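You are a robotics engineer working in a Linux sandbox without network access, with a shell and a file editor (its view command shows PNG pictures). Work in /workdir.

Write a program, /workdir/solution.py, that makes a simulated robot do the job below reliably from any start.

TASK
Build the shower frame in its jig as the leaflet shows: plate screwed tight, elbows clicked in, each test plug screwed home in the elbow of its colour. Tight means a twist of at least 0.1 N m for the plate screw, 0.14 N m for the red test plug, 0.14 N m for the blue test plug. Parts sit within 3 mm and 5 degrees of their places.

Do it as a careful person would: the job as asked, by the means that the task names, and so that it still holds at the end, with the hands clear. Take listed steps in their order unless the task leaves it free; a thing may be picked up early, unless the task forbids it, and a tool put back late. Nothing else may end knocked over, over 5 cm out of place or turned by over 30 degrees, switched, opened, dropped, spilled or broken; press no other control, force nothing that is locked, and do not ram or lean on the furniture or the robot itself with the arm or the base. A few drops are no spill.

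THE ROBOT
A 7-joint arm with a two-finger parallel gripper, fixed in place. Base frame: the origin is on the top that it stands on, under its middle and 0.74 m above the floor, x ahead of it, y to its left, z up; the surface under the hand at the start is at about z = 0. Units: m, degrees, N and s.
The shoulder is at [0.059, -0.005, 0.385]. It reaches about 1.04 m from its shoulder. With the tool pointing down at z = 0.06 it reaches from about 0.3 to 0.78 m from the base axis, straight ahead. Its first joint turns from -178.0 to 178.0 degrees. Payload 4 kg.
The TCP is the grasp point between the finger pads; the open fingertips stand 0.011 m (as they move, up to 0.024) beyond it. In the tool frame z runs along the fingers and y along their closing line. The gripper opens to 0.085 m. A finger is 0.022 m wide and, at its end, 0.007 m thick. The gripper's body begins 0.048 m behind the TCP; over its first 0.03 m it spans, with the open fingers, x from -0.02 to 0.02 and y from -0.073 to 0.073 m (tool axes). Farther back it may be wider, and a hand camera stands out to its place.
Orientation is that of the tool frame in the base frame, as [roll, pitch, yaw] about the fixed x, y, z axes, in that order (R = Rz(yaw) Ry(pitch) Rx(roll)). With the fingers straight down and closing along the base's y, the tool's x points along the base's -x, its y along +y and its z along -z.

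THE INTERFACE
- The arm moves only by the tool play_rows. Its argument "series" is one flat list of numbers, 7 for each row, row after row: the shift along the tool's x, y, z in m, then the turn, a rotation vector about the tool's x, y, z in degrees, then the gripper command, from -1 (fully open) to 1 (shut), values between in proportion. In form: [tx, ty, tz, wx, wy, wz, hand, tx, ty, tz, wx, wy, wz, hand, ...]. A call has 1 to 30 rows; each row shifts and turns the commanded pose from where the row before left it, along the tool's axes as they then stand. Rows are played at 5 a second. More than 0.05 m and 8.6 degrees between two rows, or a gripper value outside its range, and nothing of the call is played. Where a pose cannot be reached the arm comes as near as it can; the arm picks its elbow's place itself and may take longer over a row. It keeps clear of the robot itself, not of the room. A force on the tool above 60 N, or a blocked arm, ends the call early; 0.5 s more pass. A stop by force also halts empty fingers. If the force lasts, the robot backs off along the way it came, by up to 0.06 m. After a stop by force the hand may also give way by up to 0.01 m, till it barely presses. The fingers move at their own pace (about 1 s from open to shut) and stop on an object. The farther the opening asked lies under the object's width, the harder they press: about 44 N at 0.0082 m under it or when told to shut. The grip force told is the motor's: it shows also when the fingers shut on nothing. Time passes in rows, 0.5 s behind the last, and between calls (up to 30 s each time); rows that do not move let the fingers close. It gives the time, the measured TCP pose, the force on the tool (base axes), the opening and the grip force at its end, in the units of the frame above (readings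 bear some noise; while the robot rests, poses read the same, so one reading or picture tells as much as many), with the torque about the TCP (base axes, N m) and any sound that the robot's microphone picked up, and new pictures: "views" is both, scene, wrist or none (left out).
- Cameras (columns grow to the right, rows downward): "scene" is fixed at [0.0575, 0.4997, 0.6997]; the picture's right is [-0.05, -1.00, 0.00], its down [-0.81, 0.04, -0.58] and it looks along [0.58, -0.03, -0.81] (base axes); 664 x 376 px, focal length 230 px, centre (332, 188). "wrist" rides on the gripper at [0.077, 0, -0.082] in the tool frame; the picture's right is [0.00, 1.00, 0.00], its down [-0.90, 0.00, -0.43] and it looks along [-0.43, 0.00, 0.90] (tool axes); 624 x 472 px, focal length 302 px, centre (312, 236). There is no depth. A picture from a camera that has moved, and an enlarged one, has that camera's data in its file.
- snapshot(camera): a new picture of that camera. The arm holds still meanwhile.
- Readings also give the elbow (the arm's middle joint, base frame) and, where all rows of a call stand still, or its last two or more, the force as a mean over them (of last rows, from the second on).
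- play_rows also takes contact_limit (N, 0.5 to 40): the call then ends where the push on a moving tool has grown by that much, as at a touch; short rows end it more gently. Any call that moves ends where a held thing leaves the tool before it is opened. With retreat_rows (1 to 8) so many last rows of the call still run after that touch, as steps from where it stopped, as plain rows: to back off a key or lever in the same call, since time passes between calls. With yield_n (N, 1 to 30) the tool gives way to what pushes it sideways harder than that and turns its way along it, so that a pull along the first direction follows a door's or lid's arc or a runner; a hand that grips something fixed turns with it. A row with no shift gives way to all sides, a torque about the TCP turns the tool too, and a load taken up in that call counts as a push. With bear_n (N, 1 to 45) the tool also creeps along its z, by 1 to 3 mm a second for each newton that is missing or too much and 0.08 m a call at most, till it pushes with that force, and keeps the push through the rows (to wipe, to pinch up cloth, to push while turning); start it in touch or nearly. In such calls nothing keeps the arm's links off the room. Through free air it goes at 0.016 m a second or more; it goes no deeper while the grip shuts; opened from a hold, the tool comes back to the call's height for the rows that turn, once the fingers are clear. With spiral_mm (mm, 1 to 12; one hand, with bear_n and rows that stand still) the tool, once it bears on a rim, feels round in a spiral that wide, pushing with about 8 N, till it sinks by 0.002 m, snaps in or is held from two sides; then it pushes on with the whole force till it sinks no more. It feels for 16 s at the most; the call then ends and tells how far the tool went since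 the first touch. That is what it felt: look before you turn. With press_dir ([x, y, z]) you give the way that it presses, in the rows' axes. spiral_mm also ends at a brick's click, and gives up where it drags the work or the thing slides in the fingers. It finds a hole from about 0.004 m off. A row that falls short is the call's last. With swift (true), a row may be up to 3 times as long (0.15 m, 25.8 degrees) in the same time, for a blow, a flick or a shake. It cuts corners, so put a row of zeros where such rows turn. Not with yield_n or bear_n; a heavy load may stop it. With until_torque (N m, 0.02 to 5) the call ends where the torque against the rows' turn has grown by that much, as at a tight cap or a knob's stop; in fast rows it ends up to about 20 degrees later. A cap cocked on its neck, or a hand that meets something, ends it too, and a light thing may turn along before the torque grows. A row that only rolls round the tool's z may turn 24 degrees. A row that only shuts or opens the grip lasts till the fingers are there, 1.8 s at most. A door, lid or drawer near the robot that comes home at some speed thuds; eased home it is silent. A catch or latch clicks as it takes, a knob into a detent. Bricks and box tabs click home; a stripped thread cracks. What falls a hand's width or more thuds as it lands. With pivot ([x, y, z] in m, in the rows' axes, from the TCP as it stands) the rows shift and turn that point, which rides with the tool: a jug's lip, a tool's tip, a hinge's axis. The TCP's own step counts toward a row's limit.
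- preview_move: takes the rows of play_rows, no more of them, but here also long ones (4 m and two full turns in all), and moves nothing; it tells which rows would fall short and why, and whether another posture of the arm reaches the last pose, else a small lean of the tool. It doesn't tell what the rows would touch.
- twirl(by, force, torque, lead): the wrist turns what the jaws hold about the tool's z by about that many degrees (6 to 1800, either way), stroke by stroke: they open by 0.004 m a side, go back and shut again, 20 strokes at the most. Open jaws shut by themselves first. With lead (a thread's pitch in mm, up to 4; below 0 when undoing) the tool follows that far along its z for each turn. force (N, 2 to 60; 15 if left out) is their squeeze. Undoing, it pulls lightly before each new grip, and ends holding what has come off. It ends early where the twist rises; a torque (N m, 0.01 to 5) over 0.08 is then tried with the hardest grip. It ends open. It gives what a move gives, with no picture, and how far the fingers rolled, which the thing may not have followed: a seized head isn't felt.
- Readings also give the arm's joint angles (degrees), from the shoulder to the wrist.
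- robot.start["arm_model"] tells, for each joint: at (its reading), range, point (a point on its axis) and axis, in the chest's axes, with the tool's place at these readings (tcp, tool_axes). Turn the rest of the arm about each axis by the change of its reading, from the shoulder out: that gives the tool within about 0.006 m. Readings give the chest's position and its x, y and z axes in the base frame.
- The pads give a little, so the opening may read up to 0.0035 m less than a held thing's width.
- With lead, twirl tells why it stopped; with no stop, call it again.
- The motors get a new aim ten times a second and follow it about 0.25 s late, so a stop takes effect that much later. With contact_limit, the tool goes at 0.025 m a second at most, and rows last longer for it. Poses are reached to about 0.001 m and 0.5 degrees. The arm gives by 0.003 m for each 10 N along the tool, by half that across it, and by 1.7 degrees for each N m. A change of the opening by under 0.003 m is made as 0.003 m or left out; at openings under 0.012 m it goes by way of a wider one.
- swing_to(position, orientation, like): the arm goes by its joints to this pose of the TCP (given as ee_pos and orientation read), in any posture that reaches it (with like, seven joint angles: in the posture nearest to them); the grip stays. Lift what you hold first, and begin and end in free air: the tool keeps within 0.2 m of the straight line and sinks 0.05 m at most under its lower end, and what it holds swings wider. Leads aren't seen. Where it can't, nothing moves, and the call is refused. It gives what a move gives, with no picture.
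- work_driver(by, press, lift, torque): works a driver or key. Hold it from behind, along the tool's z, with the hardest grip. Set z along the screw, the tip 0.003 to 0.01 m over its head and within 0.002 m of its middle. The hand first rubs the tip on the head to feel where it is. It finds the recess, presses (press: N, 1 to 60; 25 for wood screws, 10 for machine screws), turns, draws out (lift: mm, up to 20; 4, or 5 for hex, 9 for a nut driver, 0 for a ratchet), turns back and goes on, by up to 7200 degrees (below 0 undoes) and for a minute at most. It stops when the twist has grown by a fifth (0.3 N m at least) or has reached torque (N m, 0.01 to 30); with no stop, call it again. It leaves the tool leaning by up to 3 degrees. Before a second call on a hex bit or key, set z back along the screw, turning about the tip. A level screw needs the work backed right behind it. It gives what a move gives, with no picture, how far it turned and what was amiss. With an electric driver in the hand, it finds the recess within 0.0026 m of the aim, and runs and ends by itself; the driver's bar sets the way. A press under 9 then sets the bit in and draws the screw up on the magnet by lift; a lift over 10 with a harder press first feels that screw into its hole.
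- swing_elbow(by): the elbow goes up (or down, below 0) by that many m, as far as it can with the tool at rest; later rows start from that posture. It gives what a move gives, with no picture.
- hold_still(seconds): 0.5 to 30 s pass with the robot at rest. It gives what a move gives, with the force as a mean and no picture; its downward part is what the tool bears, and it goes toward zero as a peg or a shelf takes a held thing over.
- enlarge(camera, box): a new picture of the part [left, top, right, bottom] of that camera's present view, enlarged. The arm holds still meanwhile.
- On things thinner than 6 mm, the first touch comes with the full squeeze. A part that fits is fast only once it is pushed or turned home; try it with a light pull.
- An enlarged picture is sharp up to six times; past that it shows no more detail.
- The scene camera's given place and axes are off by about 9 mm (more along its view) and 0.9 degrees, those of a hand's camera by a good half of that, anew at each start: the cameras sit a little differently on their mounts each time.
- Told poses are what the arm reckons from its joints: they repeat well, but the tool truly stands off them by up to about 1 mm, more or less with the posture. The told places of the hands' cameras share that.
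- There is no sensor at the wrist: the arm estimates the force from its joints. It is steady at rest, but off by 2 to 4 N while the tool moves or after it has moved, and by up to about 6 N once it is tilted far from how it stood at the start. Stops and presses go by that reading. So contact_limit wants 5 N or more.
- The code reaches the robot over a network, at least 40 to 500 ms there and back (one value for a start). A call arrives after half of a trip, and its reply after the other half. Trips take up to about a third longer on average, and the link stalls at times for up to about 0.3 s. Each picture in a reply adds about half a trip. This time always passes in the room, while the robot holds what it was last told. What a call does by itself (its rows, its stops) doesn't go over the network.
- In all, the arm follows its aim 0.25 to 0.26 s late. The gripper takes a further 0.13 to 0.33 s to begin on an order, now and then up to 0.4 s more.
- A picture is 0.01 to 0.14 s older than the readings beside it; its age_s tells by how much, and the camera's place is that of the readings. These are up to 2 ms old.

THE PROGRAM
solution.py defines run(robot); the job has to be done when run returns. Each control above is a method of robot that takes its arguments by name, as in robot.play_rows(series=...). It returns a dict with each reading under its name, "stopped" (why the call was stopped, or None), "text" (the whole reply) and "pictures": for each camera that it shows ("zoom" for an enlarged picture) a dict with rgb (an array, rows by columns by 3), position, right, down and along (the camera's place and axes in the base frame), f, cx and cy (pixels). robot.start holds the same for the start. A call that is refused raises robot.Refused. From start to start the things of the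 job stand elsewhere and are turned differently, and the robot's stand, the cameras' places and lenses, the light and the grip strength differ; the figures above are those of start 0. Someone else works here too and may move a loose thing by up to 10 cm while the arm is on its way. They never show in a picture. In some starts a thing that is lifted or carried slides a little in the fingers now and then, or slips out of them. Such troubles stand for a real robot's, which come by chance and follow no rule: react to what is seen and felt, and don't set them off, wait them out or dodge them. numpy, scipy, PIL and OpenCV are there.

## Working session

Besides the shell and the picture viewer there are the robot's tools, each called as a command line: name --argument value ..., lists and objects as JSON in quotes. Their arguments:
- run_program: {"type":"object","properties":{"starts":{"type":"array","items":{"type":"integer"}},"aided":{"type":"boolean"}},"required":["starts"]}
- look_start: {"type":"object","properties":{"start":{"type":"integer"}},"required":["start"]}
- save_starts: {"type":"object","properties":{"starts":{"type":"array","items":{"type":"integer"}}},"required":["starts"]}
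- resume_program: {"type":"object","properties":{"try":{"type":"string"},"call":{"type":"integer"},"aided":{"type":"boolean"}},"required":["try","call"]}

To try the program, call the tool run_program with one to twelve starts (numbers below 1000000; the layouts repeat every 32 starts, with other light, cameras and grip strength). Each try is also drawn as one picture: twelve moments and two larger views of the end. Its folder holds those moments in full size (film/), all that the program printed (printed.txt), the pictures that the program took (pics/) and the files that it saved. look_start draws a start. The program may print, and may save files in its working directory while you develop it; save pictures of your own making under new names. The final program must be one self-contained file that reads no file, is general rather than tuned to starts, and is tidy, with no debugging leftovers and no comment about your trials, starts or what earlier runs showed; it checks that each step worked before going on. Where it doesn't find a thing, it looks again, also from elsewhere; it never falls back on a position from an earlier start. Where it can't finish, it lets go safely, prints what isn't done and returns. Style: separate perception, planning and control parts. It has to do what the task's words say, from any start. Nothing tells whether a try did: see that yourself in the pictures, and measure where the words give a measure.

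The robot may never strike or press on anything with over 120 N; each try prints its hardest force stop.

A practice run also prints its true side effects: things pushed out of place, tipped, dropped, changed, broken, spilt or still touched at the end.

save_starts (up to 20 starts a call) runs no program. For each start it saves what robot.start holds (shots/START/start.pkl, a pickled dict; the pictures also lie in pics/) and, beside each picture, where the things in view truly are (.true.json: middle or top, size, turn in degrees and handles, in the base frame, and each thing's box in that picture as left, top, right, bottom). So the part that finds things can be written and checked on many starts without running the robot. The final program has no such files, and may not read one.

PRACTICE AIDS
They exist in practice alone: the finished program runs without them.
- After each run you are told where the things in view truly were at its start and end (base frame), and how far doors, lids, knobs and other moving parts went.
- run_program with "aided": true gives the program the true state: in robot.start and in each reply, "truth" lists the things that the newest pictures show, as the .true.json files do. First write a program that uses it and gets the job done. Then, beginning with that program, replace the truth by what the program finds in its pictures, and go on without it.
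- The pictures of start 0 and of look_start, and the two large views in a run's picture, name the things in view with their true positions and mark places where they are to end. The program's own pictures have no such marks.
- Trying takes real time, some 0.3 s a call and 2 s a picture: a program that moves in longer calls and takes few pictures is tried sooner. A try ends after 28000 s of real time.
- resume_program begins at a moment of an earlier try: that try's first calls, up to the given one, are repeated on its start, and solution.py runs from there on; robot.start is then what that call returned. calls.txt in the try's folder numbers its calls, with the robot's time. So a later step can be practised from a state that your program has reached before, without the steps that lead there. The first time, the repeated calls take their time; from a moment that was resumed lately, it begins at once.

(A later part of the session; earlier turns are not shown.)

```bash
cd /workdir; cat src/70_job.py
```

```text
# =============================================================================
# The job, in the leaflet's order
# =============================================================================

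SCREW_TWIST, PLUG_TWIST = 0.1, 0.3


def either_way(pose):
    return [pose, pose @ turn(EZ, 180)]


def round_about(*radii):
    """Offsets at which to try for a hole: the middle, and then rings round it."""
    return [(0, 0)] + [(radius * np.cos(angle), radius * np.sin(angle)) for ring, radius in enumerate(radii)
                       for angle in np.linspace(0, 2 * np.pi, 5 + 3 * ring)[:-1] + ring]


class Builder(Handler):
    """The steps of the job. Each starts with an empty hand and may be begun anew after a Trouble."""

    def install(self, thing, grasps, seats, guides, height, entry, tries, peeks=(), snug=None, above=1.5 * MM):
        """Takes a part to one of its seats() and sees that it sits there."""
        number = self.fetch(thing, grasps, seats())
        self.line_up(lambda: seats()[number], height, guides, peeks)
        place = self.lower(seats()[number], entry, tries, above=above)
        if snug is not None:
            self.arm.move(shift(*snug) @ place @ inv(self.load.hold), 0.002)
        self.let_go()
        thing.pose = place
        if not self.sits(thing):
            raise Trouble(f"the {thing.name} doesn't sit in its place")

    def sits(self, thing):
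        """Whether a part is seen level and at its height, close to where it should be."""
        place = thing.pose
        thing.lost = not self.refit(thing, self.views_round(thing.middle, 0.15 + 0.5 * thing.size, 2, 25), 4, 3, tilt=1.5)
        off = apply(thing.pose, thing.shape.probes) - apply(place, thing.shape.probes)
        thing.lost |= off[:, 2].max() > 5.5 * MM or np.hypot(*off.mean(0)[:2]) > 4 * MM
        if not thing.lost:
            thing.pose = flat(*thing.pose[:2, 3], place[2, 3], heading(thing.pose[:3, 0]))
        return not thing.lost

    def fit_stud(self, stud, side):
        jig = self.scene.jig
        self.install(stud, stud_grasps(), lambda: either_way(jig.pose @ shift(0, side * 135 * MM, 15 * MM)),
                     [jig], 0.04, 0.022, round_about(1.5), [jig.pose[:3, 1] * -side * 0.065 + (0, 0, 0.015)],
                     snug=jig.pose[:3, :3] @ (1.6, 1.6, 0) * MM, above=3 * MM)

    def fit_noggin(self, noggin, side):
        scene = self.scene

        def seats():
            ends = []
            for stud in scene.studs:
                far = np.sign(stud.pose[:3, 0] @ scene.jig.pose[:3, 0])
                ends.append(apply(stud.pose, (far * side * 60 * MM, 0, 31 * MM)))
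            return either_way(flat(*np.mean(ends, axis=0), heading(ends[1] - ends[0])))

        tries = [(x, 0) for x in (0, 0.6, -0.6, 1.2, -1.2, 1.8, -1.8)]
        peeks = [scene.jig.pose[:3, 1] * s * 0.09 + (0, 0, 0.03) for s in SIDES]
        self.install(noggin, noggin_grasps(), seats, scene.studs, 0.045, 0.035, tries, peeks, above=7 * MM)

    def plate_seat(self):
        scene = self.scene
        return min(either_way(scene.drilled_noggin.pose @ shift(z=32 * MM)),
                   key=lambda pose: pose[:3, 0] @ scene.jig.pose[:3, 1])

    def fit_plate(self):
        scene = self.scene
        self.install(scene.plate, plate_grasps(), lambda: [self.plate_seat()], [scene.drilled_noggin], 0.02, 0.005,
                     [(0, 0)], [scene.jig.pose[:3, 0] * -0.06 + (0, 0, 0.03)], above=3.5 * MM)

    def square_plate(self):
        """Sees that the loose plate lies square over its holes; if it doesn't, shuts the fingers on it."""
        scene, arm = self.scene, self.arm
        scene.plate.pose[2, 3] = self.plate_seat()[2, 3]
        for tries in range(3):
            views = [self.look_down_at(scene.plate.middle, 0.22)]
            if not (self.refit(scene.plate, views, 4, 0)
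                    or self.refit(scene.plate, self.views_round(scene.plate.middle, 0.25), 9, 0)):
                raise Trouble("the mixer plate doesn't show on its noggin")
            self.refit(scene.drilled_noggin, views, 2, 0)
            seat = self.plate_seat()
            distance, angle = gap(scene.plate.pose, seat)
            if distance < 1.3 * MM and angle < 0.7 or tries == 2:
                break
            square = min((seat @ grasp.tool for grasp in pinches([(0, 0, 3, 0, 0)], 52)), key=self.reach.strain)
            tool = shift(*seat[:3, 0] * (inv(seat) @ scene.plate.pose)[0, 3]) @ square
            arm.grip(66 * MM)
            self.travel(shift(z=0.03) @ tool)
            arm.settle(shift(z=0.02) @ tool)
            if arm.move(tool, 0.004, contact_limit=8):
                arm.grip(0)
                arm.move(square, 0.001, rest=1)
                arm.grip(66 * MM)
            arm.move(shift(z=0.04) @ arm.aim, 0.015)
        if distance > 2.5 * MM or angle > 2:
            raise Trouble("the mixer plate lies askew")

    def stand_screw(self, screw):
        """Takes a lying screw slantwise and lets it down into a hole of the stand."""
        stand = self.scene.stand

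        def seats():
            return [stand.pose @ flat(x * MM, 0, 28 * MM, yaw) for x in (-22, 22) for yaw in range(0, 360, 15)]

        if stand.pose is None or not self.refit(stand, [self.look_down_at(stand.middle, 0.18)], 4):
            self.hunt(stand)
        number = self.fetch(screw, slanted_screw_grasps(), seats(), feel=True)
        self.line_up(lambda: seats()[number], 8 * MM, [stand])
        seat = seats()[number]
        tips = apply(seat @ inv(self.load.hold), hand_shape(0.011).probes)[:, 2].min() - stand.pose[2, 3] - 15 * MM
        self.lower(shift(z=-tips) @ seat, 6 * MM + tips, round_about(1.6, 3), 6, 2.5 * MM)
        self.let_go(3 * MM)
        screw.pose = flat(*seat[:2, 3], stand.pose[2, 3] + 23 * MM, 0)

    def insert_screw(self, screw, side):
        """Takes a screw by way of the stand and lets it down through the plate into its insert."""
        if screw.pose is None or screw.lost:
            self.hunt(screw)
        if angle_between(screw.pose[:3, 2], EZ) > 30:
            self.stand_screw(screw)
        self.square_plate()
        mouth = self.plate_seat() @ shift(side * 25 * MM)
        found = fit(bore_shape(), mouth, [self.look_down_at(mouth[:3, 3], 0.15, 0.01)], (2 * MM, 2 * MM, 0, 0, 0, 0))
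        if found.support < 0.4:
            raise Trouble("the insert doesn't show through the plate's hole")
        seat = found.pose @ shift(z=9 * MM)
        screw.pose = flat(*screw.pose[:3, 3], heading(mouth[:3, 0]))
        self.pick(screw, upright_screw_grasps([90]), [seat], height=0.014)
        self.line_up(lambda: seat, 0.016, [])
        self.straighten((0, 0, -0.016))
        self.lower(seat, 0.014, round_about(1.4, 2.6), 6, 2.5 * MM)
        self.let_go(2 * MM, 0.016)
        screw.pose = seat
        if not self.refit(screw, [self.look_at(screw)], 1.5, 3):
            screw.lost = True
            raise Trouble(f"the {screw.name} doesn't stand in its insert")

    def hover_over(self, thing, opening, height, roll):
        """Brings the fingers over the axis of a screw or plug, turned back by roll for a stroke."""
        self.arm.grip(opening)
        self.travel(tool_down(thing.pose[:3, 3] + height * EZ, self.reach.azimuth(thing.pose[:3, 3]) + roll))

    def turn_screw(self, screw, tight):
        """Turns a screw by its head till that is just over the plate, or else on till the pads slide round it."""
        arm, opening = self.arm, 15 * MM
        self.hover_over(screw, opening, 0.04, 110)
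        if not self.refit(screw, [self.look_at(screw)], 2, 3):
            raise Trouble(f"the {screw.name} doesn't show in its insert")
        yaw, plate = heading(arm.aim[:3, 0]), self.plate_seat()[2, 3] + 3 * MM
        arm.settle(tool_down((*screw.pose[:2, 3], screw.pose[2, 3] + 6 * MM + fingertip(opening)), yaw))
        arm.move(tool_down((*screw.pose[:2, 3], plate - 4 * MM + fingertip(opening)), yaw), 0.0015, contact_limit=6)
        touch = arm.pose[2, 3]
        if abs(touch - fingertip(opening) - plate) > 2 * MM:
            raise Trouble(f"the fingers don't get down round the {screw.name}")
        plate, before, stuck = touch - fingertip(opening), None, 0

        def stroke(degrees, rate, clear, **options):
            arm.move(tool_down((*screw.pose[:2, 3], touch + clear), yaw), 0.002, rest=1)
            arm.trust_readings()
            arm.grip(0)
            through = arm.roll(degrees, rate, **options)
            held = arm.opening > 9 * MM
            if not held:
                arm.move(shift(z=4 * MM) @ arm.aim, 0.002)
            arm.grip(opening)
            arm.roll(-((yaw - heading(arm.aim[:3, 0]) + 30) % 360 - 30), rest=1)
            return held, through

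        for _ in range(24):
            left = screw.pose[2, 3] - plate
            if left < 1.3 * MM and not tight:
                return arm.move(shift(z=0.04) @ arm.aim, 0.01)
            degrees = 225 if left > 1.3 * MM else 135
            clear = max(left - 2.5 * MM, 0.25 * MM + min(degrees / 330 * MM, max(left, 0)))
            held, _ = stroke(degrees, 22.5 if left > 1.3 * MM else 15, 0.2 * MM if stuck else clear)
            view = self.look_at(screw)
            if not (self.refit(screw, [view], 0.4, 2) or self.refit(screw, [view], 1.5, 1)):
                raise Trouble(f"the {screw.name} doesn't show in its insert")
            still = before is not None and looks_the_same(before, view, apply(screw.pose, (0, 0, 4 * MM)), 2.8 * MM)
            before, stuck = view, stuck + held if still else 0
            if stuck == 2:
                break
        if stuck < 2 or screw.pose[2, 3] - plate > 1.5 * MM:
            raise Trouble(f"the {screw.name} doesn't go home")
        felt = 0
        for _ in range(8):
            stroke(24, 3, 0)
            felt += stroke(20, 4, 0.2 * MM, until_torque=SCREW_TWIST) == (True, False)
            if felt == 2:
                return arm.move(shift(z=0.04) @ arm.aim, 0.01)
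        raise Trouble(f"the {screw.name} is home, but its twist wasn't felt")

    def elbow_seat(self, colour):
        scene = self.scene
        ring = apply(scene.plate.pose, ((75 if colour == "blue" else -75) * MM, 0, 3 * MM))
        clip = min(apply(scene.clip_noggin.pose, [(s * 75 * MM, 0, 0) for s in SIDES]),
                   key=lambda point: np.linalg.norm(point - ring))
        return flat(*ring, heading(clip - ring))

    def lay_elbow(self, colour):
        """Lays an elbow with its foot in the ring of its colour and its pipe in the clip."""
        scene = self.scene
        views = self.views_round(apply(self.elbow_seat(colour), (0.05, 0, 0)), 0.24, 2)
        for guide in (scene.plate, scene.clip_noggin):
            if not self.refit(guide, views, 4, 0):
                raise Trouble(f"the {guide.name} doesn't show in its place")
        self.install(scene.elbows[colour], elbow_grasps(), lambda: [shift(z=MM) @ self.elbow_seat(colour)], [],
                     0.03, 0.014, round_about(1.2))

    def click_in(self, colour, top):
        """Presses on an elbow's socket, or on the plug whose top is that high over its foot, till it snaps."""
        arm, elbow = self.arm, self.scene.elbows[colour]
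        opening = 19 * MM if top < 45 * MM else 0
        tool = tool_down(elbow.pose[:3, 3] + (top + fingertip(opening)) * EZ, self.reach.azimuth(elbow.pose[:3, 3]))
        arm.heard = []
        return self.press_down(tool, opening, (25, 35, 45), lambda: "snap" in arm.heard)

    def fit_elbow(self, colour):
        self.lay_elbow(colour)
        if not self.click_in(colour, 40 * MM):
            raise Trouble(f"the {colour} elbow didn't click")

    def set_plug(self, colour):
        """Stands a plug in the thread of its elbow."""
        scene, plug, elbow = self.scene, self.scene.plugs[colour], self.scene.elbows[colour]
        if not self.refit(elbow, [self.look_down_at(elbow.pose[:3, 3] + 0.03 * EZ, 0.19)], 3, 0):
            raise Trouble(f"the {elbow.name} doesn't show in its place")
        seats = [flat(*elbow.pose[:2, 3], elbow.pose[2, 3] + 33 * MM, yaw) for yaw in range(0, 360, 30)]
        seat = seats[self.fetch(plug, plug_grasps(), seats)]
        self.line_up(lambda: seat, 0.02, [])
        self.lower(shift(z=2.5 * MM) @ seat, 9 * MM, round_about(1.2, 2.4), 6, 2.5 * MM, 0)
        self.let_go()
        plug.pose = seat
        plug.lost = not self.refit(plug, [self.look_at(plug)], 1.5, 3)
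        if plug.lost:
            raise Trouble(f"the {plug.name} doesn't stand in its elbow")

    def tighten_plug(self, colour):
        """Turns a plug with the fingers loose round its wing, like a spanner, till the wing pries them apart."""
        arm, plug, elbow = self.arm, self.scene.plugs[colour], self.scene.elbows[colour]
        out, tight, opening = self.reach.azimuth(plug.pose[:3, 3]), False, 13.5 * MM

        def pries():
            arm.roll(-6)
            for _ in range(8):
                arm.roll(2.5, rest=1)
                if arm.opening > opening + 2.2 * MM:
                    return True
            return False

        for _ in range(16):
            self.secure(colour)
            self.hover_over(plug, opening, 0.07, 50 + wrap(heading(plug.pose[:3, 0]) - out - 50, 180))
            if not self.refit(plug, [self.look_at(plug)], 1.5, 1.5):
                raise Trouble(f"the {plug.name} doesn't show in its elbow")
            left = plug.pose[2, 3] - elbow.pose[2, 3] - 27.5 * MM
            if tight and left < 2 * MM:
                return
            yaw = heading(arm.aim[:3, 0]) + wrap(heading(plug.pose[:3, 0]) - heading(arm.aim[:3, 0]), 180)
            tool = tool_down(plug.pose[:3, 3] + (20 * MM + fingertip(opening)) * EZ, yaw)
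            arm.settle(shift(z=0.02) @ tool)
            if not arm.move(tool, 0.005, contact_limit=6):
                raise Trouble(f"the fingers don't get down round the {plug.name}")
            through = arm.roll(min(190, wrap(yaw - out) + 130), 6.5 if left < 1.8 * MM else 15, until_torque=PLUG_TWIST)
            tight = (not through or arm.opening > opening + 1.5 * MM) and pries()
            turned = max(0, (yaw - heading(arm.pose[:3, 0]) + 20) % 360 - 30 - 6 * tight)
            arm.roll(-10 - 6 * tight)
            arm.grip(2 * opening)
            arm.move(shift(z=0.025) @ arm.aim, 0.01)
            plug.pose = plug.pose @ turn(EZ, -turned) @ shift(z=-turned / 360 * 1.8 * MM)
        raise Trouble(f"the {plug.name} doesn't go home")

    def secure(self, colour):
        """Clicks an elbow in again, with its plug, if it was heard to pop out."""
        plug, elbow = self.scene.plugs[colour], self.scene.elbows[colour]
        if not plug.riding and [sound for sound in self.arm.heard if sound in ("pop", "snap")][-1:] != ["pop"]:
            return
        if not plug.riding:
            plug.riding, plug.pose = True, inv(elbow.pose) @ plug.pose
        top = plug.pose[2, 3] + 37 * MM
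        if not (self.sits(elbow) and self.click_in(colour, top)):
            self.lay_elbow(colour)
            if not self.click_in(colour, top):
                raise Trouble(f"the {colour} elbow didn't click")
        plug.riding, plug.pose = False, elbow.pose @ plug.pose

    def inspect(self):
        """Measures the finished frame against the jig."""
        scene = self.scene
        places = [(scene.studs[0], 0, -135, 15, 0), (scene.studs[1], 0, 135, 15, 0),
                  (scene.drilled_noggin, 60, 0, 46, 90), (scene.clip_noggin, -60, 0, 46, 90), (scene.plate, 60, 0, 78, 90),
                  (scene.elbows["red"], 60, 75, 81, 0), (scene.elbows["blue"], 60, -75, 81, 0)]
        self.arm.grip(FULL_OPENING)
        views = self.views_round(apply(scene.jig.pose, (0, 0, 0.06)), 0.33)
        self.refit(scene.jig, views, 1.5, 0)
        for thing, x, y, z, yaw in places:
            thing.pose[2, 3] = scene.jig.pose[2, 3] + z * MM
            seen = self.refit(thing, views, 4, 0)
            distance, angle = min((gap(thing.pose, place) for place in either_way(scene.jig.pose @ flat(x * MM, y * MM, z * MM, yaw))),
                                  key=lambda both: both[1])
            if not seen or distance > 3 * MM or angle > 5:
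                print(f"the {thing.name} isn't seen in its place" + f": {distance / MM:.1f} mm, {angle:.1f} degrees off" * seen)

    def steps(self):
        scene, partial = self.scene, functools.partial
        return [("survey of the bench", self.survey),
                *[(f"{name} stud in the jig", lambda i=i: self.fit_stud(scene.studs[i], SIDES[i]))
                  for i, name in enumerate(("right", "left"))],
                ("drilled noggin on the studs", partial(self.fit_noggin, scene.drilled_noggin, 1)),
                ("clip noggin on the studs", partial(self.fit_noggin, scene.clip_noggin, -1)),
                ("mixer plate on the drilled noggin", self.fit_plate),
                *[(f"{screw.name} in its insert", partial(self.insert_screw, screw, side))
                  for screw, side in zip(scene.screws, SIDES)],
                *[(f"{screw.name} run down", partial(self.turn_screw, screw, False)) for screw in scene.screws],
                ("mixer plate square", self.square_plate),
                *[(f"{screw.name} tight", partial(self.turn_screw, screw, True)) for screw in scene.screws],
                *[(f"{colour} elbow clicked in", partial(self.fit_elbow, colour)) for colour in COLOURS],
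                *[step for colour in COLOURS for step in (
                    (f"{colour} test plug in its elbow", partial(self.set_plug, colour)),
                    (f"{colour} test plug tight", partial(self.tighten_plug, colour)))],
                ("inspection of the frame", self.inspect)]

    def free_hand(self):
        """Puts down what the fingers hold, or else lets go and rises a little."""
        arm = self.arm
        if self.load:
            self.put_aside()
        elif arm.pose[2, 3] < 0.17:
            arm.grip(min(FULL_OPENING, max(arm.opening + 5 * MM, 15 * MM)))
            arm.move(shift(*0.04 * way_out(arm.aim)) @ arm.aim, 0.01)

    def withdraw(self):
        self.free_hand()
        self.arm.grip(FULL_OPENING)
        self.travel(self.reach.polar(0.36, self.reach.azimuth(self.arm.aim[:3, 3]), 0.33))

    def attempt(self, name, step):
        """Tries a step a few times. Tells whether it worked."""
        for tries in range(7):
            try:
                if tries:
                    self.free_hand()
                step()
                return True
            except (Trouble, self.arm.robot.Refused) as trouble:
                print(f"{name}: {trouble}")
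        return False


def run(robot):
    builder = Builder(robot)
    steps = builder.steps()
    while steps and builder.attempt(*steps[0]):
        steps.pop(0)
    builder.attempt("hand clear", builder.withdraw)
    print("not done: " + "; ".join(name for name, _ in steps) if steps else "the shower frame is built")
```

```bash
cd /workdir; cat src/42_grasps.py src/50_control.py src/20_parts.py
```

```text
Load = collections.namedtuple("Load", "thing hold width")


class Grasp(collections.namedtuple("Grasp", "tool width spares cost rough askew", defaults=[False, np.eye(4)])):
    """The tool's pose in a thing's axes. The hand may come askew to that; closing then tips the thing into line."""

    def on(self, thing):
        return thing.pose @ self.tool @ self.askew


def pinches(spots, width, leans=(0,), spares=(10, 6, 3.5)):
    """Grasps in a thing's axes that close across it. A spot is (x, y, z of the fingertips, yaw, cost)."""
    grasps = []
    for (x, y, z, yaw, cost), flip, lean in itertools.product(spots, (0, 180), leans):
        sine = np.sin(np.radians(lean))
        tips = flat(x * MM, y * MM, z * MM, yaw + flip) @ shift(-9 * MM * sine, 0, 8 * MM * abs(sine))
        tool = tips @ turn(EY, lean) @ tool_down((0, 0, fingertip(width * MM)), 0)
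        grasps.append(Grasp(tool, width * MM, [spare * MM for spare in spares], cost + abs(lean) / 25))
    return grasps


def or_askew(grasps):
    """The grasps, and the same with the hand tipped sideways, away from something that stands close by."""
    def tipped(grasp, degrees):
        tips = shift(z=fingertip(grasp.width) - 6 * MM)
        return grasp._replace(askew=tips @ turn(EX, degrees) @ inv(tips), cost=grasp.cost + abs(degrees) / 4,
                              spares=[grasp.spares[-1] + abs(degrees) / 8 * MM])

    return grasps + [tipped(grasp, degrees) for grasp in grasps for degrees in (7, -7, 13, -13)]


LEANS = (0, 12, -12, 24, -24, 36, -36)


def stud_grasps():
    return or_askew(pinches([(0, 0, 38, 0, 0), (0, 0, 46, 0, 0.7)], 38, LEANS))


def noggin_grasps():
    return or_askew(pinches([(0, 0, 7, 0, 0), (0, 0, 18, 0, 0.7), (20, 0, 7, 0, 1), (-20, 0, 7, 0, 1)], 45, LEANS))


def plate_grasps():
    across = pinches([(0, 0, 4, 0, 0), (15, 0, 4, 0, 0.5), (-15, 0, 4, 0, 0.5)], 52, LEANS, (8, 4, 2.5))
    flanges = pinches([(0, 24.9, 5, 0, 1), (0, -24.9, 5, 0, 1.3)], 2.2, LEANS, (8, 6))
    return across + flanges


def slanted_screw_grasps():
    """The pads' lower corners take a lying screw's head, so that the shank stands out well before the tips."""
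    grasps, depth = [], 3 * MM
    for slant, cost in ((50, 0), (46, 0.4), (42, 1)):
        sine, cosine = np.sin(np.radians(slant)), np.cos(np.radians(slant))
        aside = 11 * MM + (depth * cosine - 5.6 * MM) / sine
        tool = (shift(z=1.7 * MM) @ turn(EY, slant - 79) @ tool_down((0, 0, 0), 180)
                @ shift(aside, 0, depth - fingertip(11 * MM)))
        grasps.append(Grasp(tool, 11 * MM, (5 * MM, 3 * MM), cost))
    return grasps


def upright_screw_grasps(yaws):
    return pinches([(0, 0, -2.7, yaw, 0) for yaw in yaws], 11, spares=(4, 3))


def lying_screw_grasps():
    """From above: across the head, or else roughly, closing in any direction on whatever comes between the pads."""
    grasps = pinches([(x, 0, -5.4, 0, abs(x - 1.5) / 10) for x in (1.5, -5, 8)], 11, (0, 15, -15, 30, -30), (5, 3, 2))
    for yaw, aside in itertools.product(range(15, 180, 15), (0, -3, 3, -6, 6, -9, 9)):
        sine, cosine = np.sin(np.radians(yaw)), np.cos(np.radians(yaw))
        outline = np.array([(4, 4), (4, -4), (0, 5.4), (0, -5.4), (-16, 2.5), (-16, -2.5)]) @ (-sine, cosine)
        along, across = np.mean([outline.min(), outline.max()]), aside - 4 * cosine
        spot = across * cosine - along * sine, across * sine + along * cosine, -5.4, yaw, 1.5 + (aside / 8) ** 2
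        grasps += [grasp._replace(rough=True) for grasp in pinches([spot], np.ptp(outline), (0, 20, -20), (4, 2))]
    return [grasp._replace(tool=turn(EY, -79) @ grasp.tool) for grasp in grasps]


def elbow_grasps():
    return pinches([(90, 0, 4, 0, 0), (72, 0, 4, 0, 0.5), (50, 0, 4, 0, 1)], 15, LEANS)


def plug_grasps():
    return pinches([(0, 0, 18, 0, 0)], 9.6, LEANS) + pinches([(0, 0, 13, 90, 0.3)], 33.4, LEANS, (7, 4))


def all_round(centre, axis, width, depths, cost=0.0):
    """Grasps that close along an axis through a centre, from all sides, the fingertips at depths beyond it."""
    across = shift(*np.multiply(centre, MM)) @ inv(stood_on(np.array(axis, float))) @ turn(EX, 90)
    return [Grasp(frame @ turn(EY, side) @ shift(z=depth * MM - fingertip(width * MM)), width * MM,
                  (8 * MM, 4 * MM), cost + (depths[0] - depth) / 12) for side in range(0, 360, 15) for depth in depths
            for frame in (across, across @ turn(EX, 180))]


def tumbled_grasps(name):
    """Grasps for a part that may lie on any side."""
    def round_part(centre, axis, width, depths, cost=0.0):
        return [grasp for angle in range(0, 180, 20)
                for grasp in all_round(centre, turn(axis, angle)[:3, :3] @ EY, width, depths, cost)]

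    if "stud" in name:
        return (all_round((0, 0, 31), EY, 38, (4, -6, -16)) + all_round((0, 0, 31.5), EZ, 63, (8, 0, -7))
                + [grasp for y in (0, -8, 8) for grasp in all_round((0, y, 55), EX, 74, (-2, -5), 0.5)])
    if "noggin" in name:
        return [grasp for x in (0, -25, 25) for axis, width in ((EY, 45), (EZ, 32))
                for grasp in all_round((x, 0, 16), axis, width, (6, -1, -7), abs(x) / 25)]
    if "plate" in name:
        return (all_round((0, 0, 10), EY, 52, (6, 0))
                + [grasp for y in (-24.9, 24.9) for grasp in all_round((0, y, 11), EY, 2.2, (6, 2), 0.5)])
    if "elbow" in name:
        return ([grasp for x in (90, 60, 120) for grasp in round_part((x, 0, 14), EX, 15, (8, 4), abs(x - 90) / 40)]
                + round_part((0, 0, 30), EZ, 27.6, (6, 0), 1.5))
    return (all_round((0, 0, 28), EY, 9.6, (8, 2)) + all_round((0, 0, 27), EX, 33.4, (8, 2))
            + round_part((0, 0, 14.4), EZ, 32, (8, 3), 0.5))


# =============================================================================
# Control: the arm, the fingers and the hand's camera
# =============================================================================

class Arm:
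    """Turns poses into rows and keeps the newest readings."""

    def __init__(self, robot):
        self.robot = robot
        self.order, self.heard = -1.0, []
        self._note(robot.start)
        self.aim = self.pose

    def follow(self, poses, rest=0, wary=True, **options):
        """Plays a row for each pose and then still rows. Tells whether the arm got through."""
        poses = list(poses)
        poses += (poses[-1:] or [self.aim]) * rest
        for first in range(0, len(poses), 30):
            series, chain = [], [self.aim]
            for pose in poses[first:first + 30]:
                step = inv(self.aim) @ pose
                along, about = step[:3, 3].round(4), np.degrees(rotvec(step)).round(2)
                self.aim = self.aim @ twist([*along, *np.radians(about)])
                series += [*along, *about, self.order]
                chain.append(self.aim)
            self._note(self.robot.play_rows(series=[float(v) for v in series], **options))
            if wary and "leant on" in self.reply["text"]:
                self.aim = nearest_on(chain, self.pose)
                passed = np.argmin([np.dot(gap(pose, self.aim), (1, MM)) for pose in chain])
                self.follow(paced([self.aim, *chain[passed::-1]], 0.03), wary=False)
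                raise Trouble("the arm touched something and has backed off")
            distance, angle = gap(self.aim, self.pose)
            if self.stopped or distance > 8 * MM or angle > 3:
                self.aim = self.pose if "measured one" in (self.stopped or "") else nearest_on(chain, self.pose)
                return False
        return True

    def move(self, goal, step=0.04, rest=0, **options):
        """Goes to a pose in a straight line."""
        return self.follow(paced([self.aim, goal], step), rest, **options)

    def swing(self, goal, joints):
        """Goes to a pose by the joints, into the posture nearest to the given one. Tells whether it got there."""
        angles = Rotation.from_matrix(goal[:3, :3]).as_euler("xyz", degrees=True)
        self.call("swing_to", position=goal[:3, 3].tolist(), orientation=angles.tolist(), like=joints.tolist())
        if self.stopped or gap(goal, self.pose)[0] > 8 * MM:
            return False
        self.aim = goal
        return True

    def roll(self, degrees, rate=22.5, rest=0, **options):
        """Turns the hand about its fingers, clockwise as seen from behind, by rate degrees a row at most."""
        count = max(1, int(np.ceil(abs(degrees) / rate)))
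        return self.follow([self.aim @ turn(EZ, degrees * (i + 1) / count) for i in range(count)], rest, **options)

    def bear(self, force):
        """Pushes along the fingers with a force for a moment."""
        self.call("play_rows", series=[0, 0, 0, 0, 0, 0, self.order] * 7, bear_n=force)

    def trust_readings(self):
        """At rest in free air, draws the reckoned aim towards the pose that is read."""
        share = np.clip(gap(self.aim, self.pose)[0] / (1.5 * MM), 0.25, 0.9)
        position = blend(self.aim, self.pose, share)[:3, 3]
        self.aim = blend(self.aim, self.pose, 0.3)
        self.aim[:3, 3] = position

    def settle(self, goal):
        """Goes to a pose in free air, a second time if it lands beside it."""
        for _ in range(3):
            self.move(goal, 0.008, rest=1)
            self.trust_readings()
            if np.hypot(*(goal - self.pose)[:2, 3]) < 0.7 * MM:
                return

    def grip(self, opening):
        order = float(np.clip(1 - 2 * opening / FULL_OPENING, -1, 1))
        if order != self.order or abs(opening - self.opening) > 2 * MM:
            self.order = order
            self.follow([], rest=1)

    def call(self, control, **arguments):
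        """Uses a control that moves the arm by itself."""
        self._note(getattr(self.robot, control)(**arguments))
        self.aim = self.pose

    def picture(self, box=None):
        reply = self.robot.snapshot(camera="wrist") if box is None else self.robot.enlarge(camera="wrist", box=box)
        self._listen(reply)
        return reply["pictures"]["wrist" if box is None else "zoom"]

    def _listen(self, reply):
        self.heard += re.findall("[a-z]+", str(reply.get("heard", "")))

    def _note(self, reply):
        self.reply = reply
        self.pose = shift(*reply["ee_pos"])
        self.pose[:3, :3] = Rotation.from_euler("xyz", reply["orientation"], degrees=True).as_matrix()
        self.opening, self.joints = reply["gripper_width"], np.array(reply["joint angles"], float)
        self.force = np.array(reply.get("mean force", reply["force"]))
        self.stopped = reply.get("stopped")
        self._listen(reply)


def nearest_on(chain, pose):
    """Where on a chain of commanded poses the arm has stopped, or its own pose if that is far off."""
    options = [blend(a, b, share) for a, b in zip(chain, chain[1:]) for share in np.linspace(0, 1, 9)]
    best = min(options, key=lambda option: np.dot(gap(option, pose), (1, MM)))
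    return best if np.dot(gap(best, pose), (1, MM)) < 5 * MM else pose


# =============================================================================
# The kit: shapes in millimetres, each standing on z = 0, and where they belong
# =============================================================================

SIDES = (-1, 1)
COLOURS = ("red", "blue")


def jig_shape():
    shape = Shape(4).box((-128, 128), (-182, 182), (0, 15))
    for stud, s in itertools.product((-135, 135), SIDES):
        stop = [(0, 15), (0, 29), (3, 33), (16, 33), (16, 15)]
        shape.prism([(stud + s * (19.8 + a), z) for a, z in stop], 0, -30, 30)
        shape.prism([(s * (110.8 + a), z) for a, z in stop], 1, stud - 19, stud + 19)
    return shape


def stand_shape():
    """The block with two holes, in which a screw can be stood upright."""
    shape = Shape(2).box((-40, 40), (-18, 18), (0, 15))
    return shape.circle((-22, 0, 15), 3.5, spacing=0.7).circle((22, 0, 15), 3.5, spacing=0.7)


def stud_shape():
    housing = [(24.5, 63), (23, 61.4), (23, 47), (-23, 47), (-23, 61.4), (-24.5, 63)]
    outline = [(-110, 0), (110, 0), (110, 63), *[(at + x, z) for at in (60, -60) for x, z in housing], (-110, 63)]
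    shape = Shape().prism(outline, 1, -19, 19, solid=False).box((-110, 110), (-19, 19), (0, 47), False)
    for x in ((-110, -84), (-36, 36), (84, 110)):
        shape.box(x, (-19, 19), (0, 63), False)
    return shape


def noggin_shape():
    notch = [(19.4, 0), (19.4, 16), (-19.4, 16), (-19.4, 0)]
    outline = [(-170, 32), (170, 32), (170, 0), *[(at + x, z) for at in (135, -135) for x, z in notch], (-170, 0)]
    shape = Shape().prism(outline, 1, -22.5, 22.5, solid=False).box((-170, 170), (-22.5, 22.5), (16, 32), False)
    for x in ((-170, -154.4), (-115.6, 115.6), (154.4, 170)):
        shape.box(x, (-22.5, 22.5), (0, 32), False)
    return shape


def with_inserts(shape):
    for x, radius in itertools.product((-25, 25), (3.3, 6.05)):
        shape.circle((x, 0, 32), radius, spacing=1)
    return shape


def with_clips(shape):
    shape.spacing = 2
    jaw = [(13, 32), (13, 57), (11, 57), (8, 52.7), (8, 41)]
    for at in (-75, 75):
        outline = [(at + x, z) for x, z in jaw] + [(at - x, z) for x, z in jaw[::-1]]
        shape.prism(outline, 1, -8, 8, solid=False).box((at - 13, at + 13), (-8, 8), (32, 41), False)
        for s in SIDES:
            shape.prism([(at + s * x, z) for x, z in jaw[:4] + [(8, 32)]], 1, -8, 8, edges=False)
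    return shape


def plate_shape():
    """The blue ring lies towards +x, the long flange towards +y."""
    shape = Shape(2.5).box((-103.7, 103.7), (-26, 26), (0, 3))
    shape.box((-103.7, 103.7), (23.8, 26), (3, 19)).box((-45.3, 45.3), (-26, -23.8), (3, 19))
    for s in SIDES:
        shape.circle((s * 25, 0, 3), 3.95, spacing=0.8)
        for radius in (18.75, 22):
            shape.circle((s * 75, 0, 7), radius, spacing=2)
    return shape


def screw_shape():
    """The head sits on z = 0 and the shank hangs below it."""
    shape = Shape(0.4).rod((0, 0), 5.42, 2, 0, 2.9).rod((0, 0), 2.85, 2, -15.2, 0, ())
    return shape.circle((0, 0, 4.15), 4.3).circle((0, 0, -16), 2.2)


def lying_screw(x, y, z, yaw):
    """The pose of a screw that rests on its head's rim and its tip, the head towards yaw."""
    return flat(x, y, z + 5.4 * MM, yaw) @ turn(EY, 79)


def bore_shape():
    """The mouth of a threaded insert."""
    return Shape(0.4).circle((0, 0, 0), 3.3)


def elbow_shape():
    """The socket stands on the origin and the tail runs along +x."""
    shape = Shape(2).rod((0, 0), 18, 2, 0, 4).rod((0, 0), 13.8, 2, 4, 40, (1,)).circle((0, 0, 40), 11)
    shape.rod((0, 14), 9.1, 0, 14, 32, (1,)).rod((0, 14), 7.5, 0, 32, 150, ()).rod((0, 14), 14, 0, 150, 180)
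    return shape.circle((50, 0, 14), 7.55, 0).circle((85, 0, 14), 7.55, 0)


def plug_shape():
    """The wing runs along x."""
    shape = Shape(1.2).rod((0, 0), 10.3, 2, 0, 12.3, (0,)).rod((0, 0), 16, 2, 12.3, 16.5)
    return shape.box((-16.7, 16.7), (-4.8, 4.8), (16.5, 37))


def leaflet_shape():
    """The leaflet leans back along +x from its foot at the origin."""
    shape = Shape(8).loop([(0, -210, 1), (0, 210, 1), (190, 210, 265), (190, -210, 265)])
    return shape.prism([(0, 0), (195, 0), (195, 267), (188, 267), (0, 3)], 1, -210, 210, edges=False)


def driver_shape():
    """The handle lies round the origin and the shaft runs along +x."""
    shape = Shape().rod((0, 15), 3, 0, 54, 150, ()).rod((0, 15), 15, 0, -35, 5, (), solid=False)
    return shape.box((-54, 54), (-18, 18), (0, 33), False)


def room_shape():
    """The limits of the work area, behind the jig and to its right."""
    shape = Shape().box((450, 2000), (-2000, 2000), (-1000, 2000), False)
    return shape.box((-2000, 2000), (-2000, -720), (-1000, 2000), False)


def pedestal_shape():
    """The robot's own foot, base plate, column and mast."""
    shape = Shape().box((-120, 124), (-133, 220), (72, 104), False).rod((25, 0), 85, 2, 0, 72, ())
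    return shape.rod((60, 0), 52, 2, 104, 440, ()).rod((-40, 175), 45, 2, 104, 900, ())


def fingertip(opening):
    """How far the fingertips stand beyond the TCP at an opening."""
    return MM * float(np.interp(opening / MM, (0, 11, 30, 50, 60, 70, 78, 85),
                                (24.3, 24.2, 23.3, 20.8, 18.8, 16.2, 13.6, 11)))


@functools.lru_cache(maxsize=64)
def hand_shape(opening, whole=False):
    """The fingers in the tool frame, or the whole hand with its cameras and the wrist."""
    half, tip = opening / MM / 2, fingertip(opening) / MM
    shape = Shape().box((-20, 20), (-38, 38), (-80, -48 if whole else -60), False)
    for s in SIDES:
        shape.box((-11, 11), sorted((s * half, s * (half + 7))), (tip - 38, tip), False)
        for rib in ([(6, 3.5), (11.3, 6), (13.2, 14), (13.2, 46), (6, 46)], [(6, 17), (12, 17), (28, 46), (6, 46)]):
            shape.prism([(s * (half + y), tip - z) for y, z in rib], 0, -8, 8, edges=False)
        links = [(half + 1, tip - 48), (half + 3, tip - 38), (half + 14, tip - 38), (half + 32, tip - 48),
                 (min(half + 58, 73), -75), (8, -80)]
        shape.prism([(s * y, z) for y, z in links], 0, -20, 20, edges=False)
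    if whole:
        shape.rod((0, 0), 39, 2, -125, -76, ()).rod((0, 0), 47, 2, -350, -125, ())
        shape.box((55, 99), (-18, 18), (-115, -66), False).box((28, 74), (-48, 48), (-178, -113), False)
        shape.box((-68, -30), (-22, 22), (-117, -62), False)
    return shape


def pad_edges(opening):
    """The crisp edges of the two finger pads in the tool frame."""
    shape, half, tip = Shape(0.8), opening / MM / 2, fingertip(opening) / MM
    for s in SIDES:
        shape.line((-11, s * half, tip - 30), (-11, s * half, tip - 6))
        shape.line((-5, s * half, tip), (5, s * half, tip))
        shape.line((11, s * (half + 1.52), tip - 35), (11, s * (half + 1.52), tip - 6))
        shape.line((11, s * (half + 6.53), tip - 33), (11, s * (half + 6.53), tip - 6))
        shape.line((11, s * (half + 2.5), tip - 37.5), (11, s * (half + 6), tip - 37.5), 0.3)
    return shape
```

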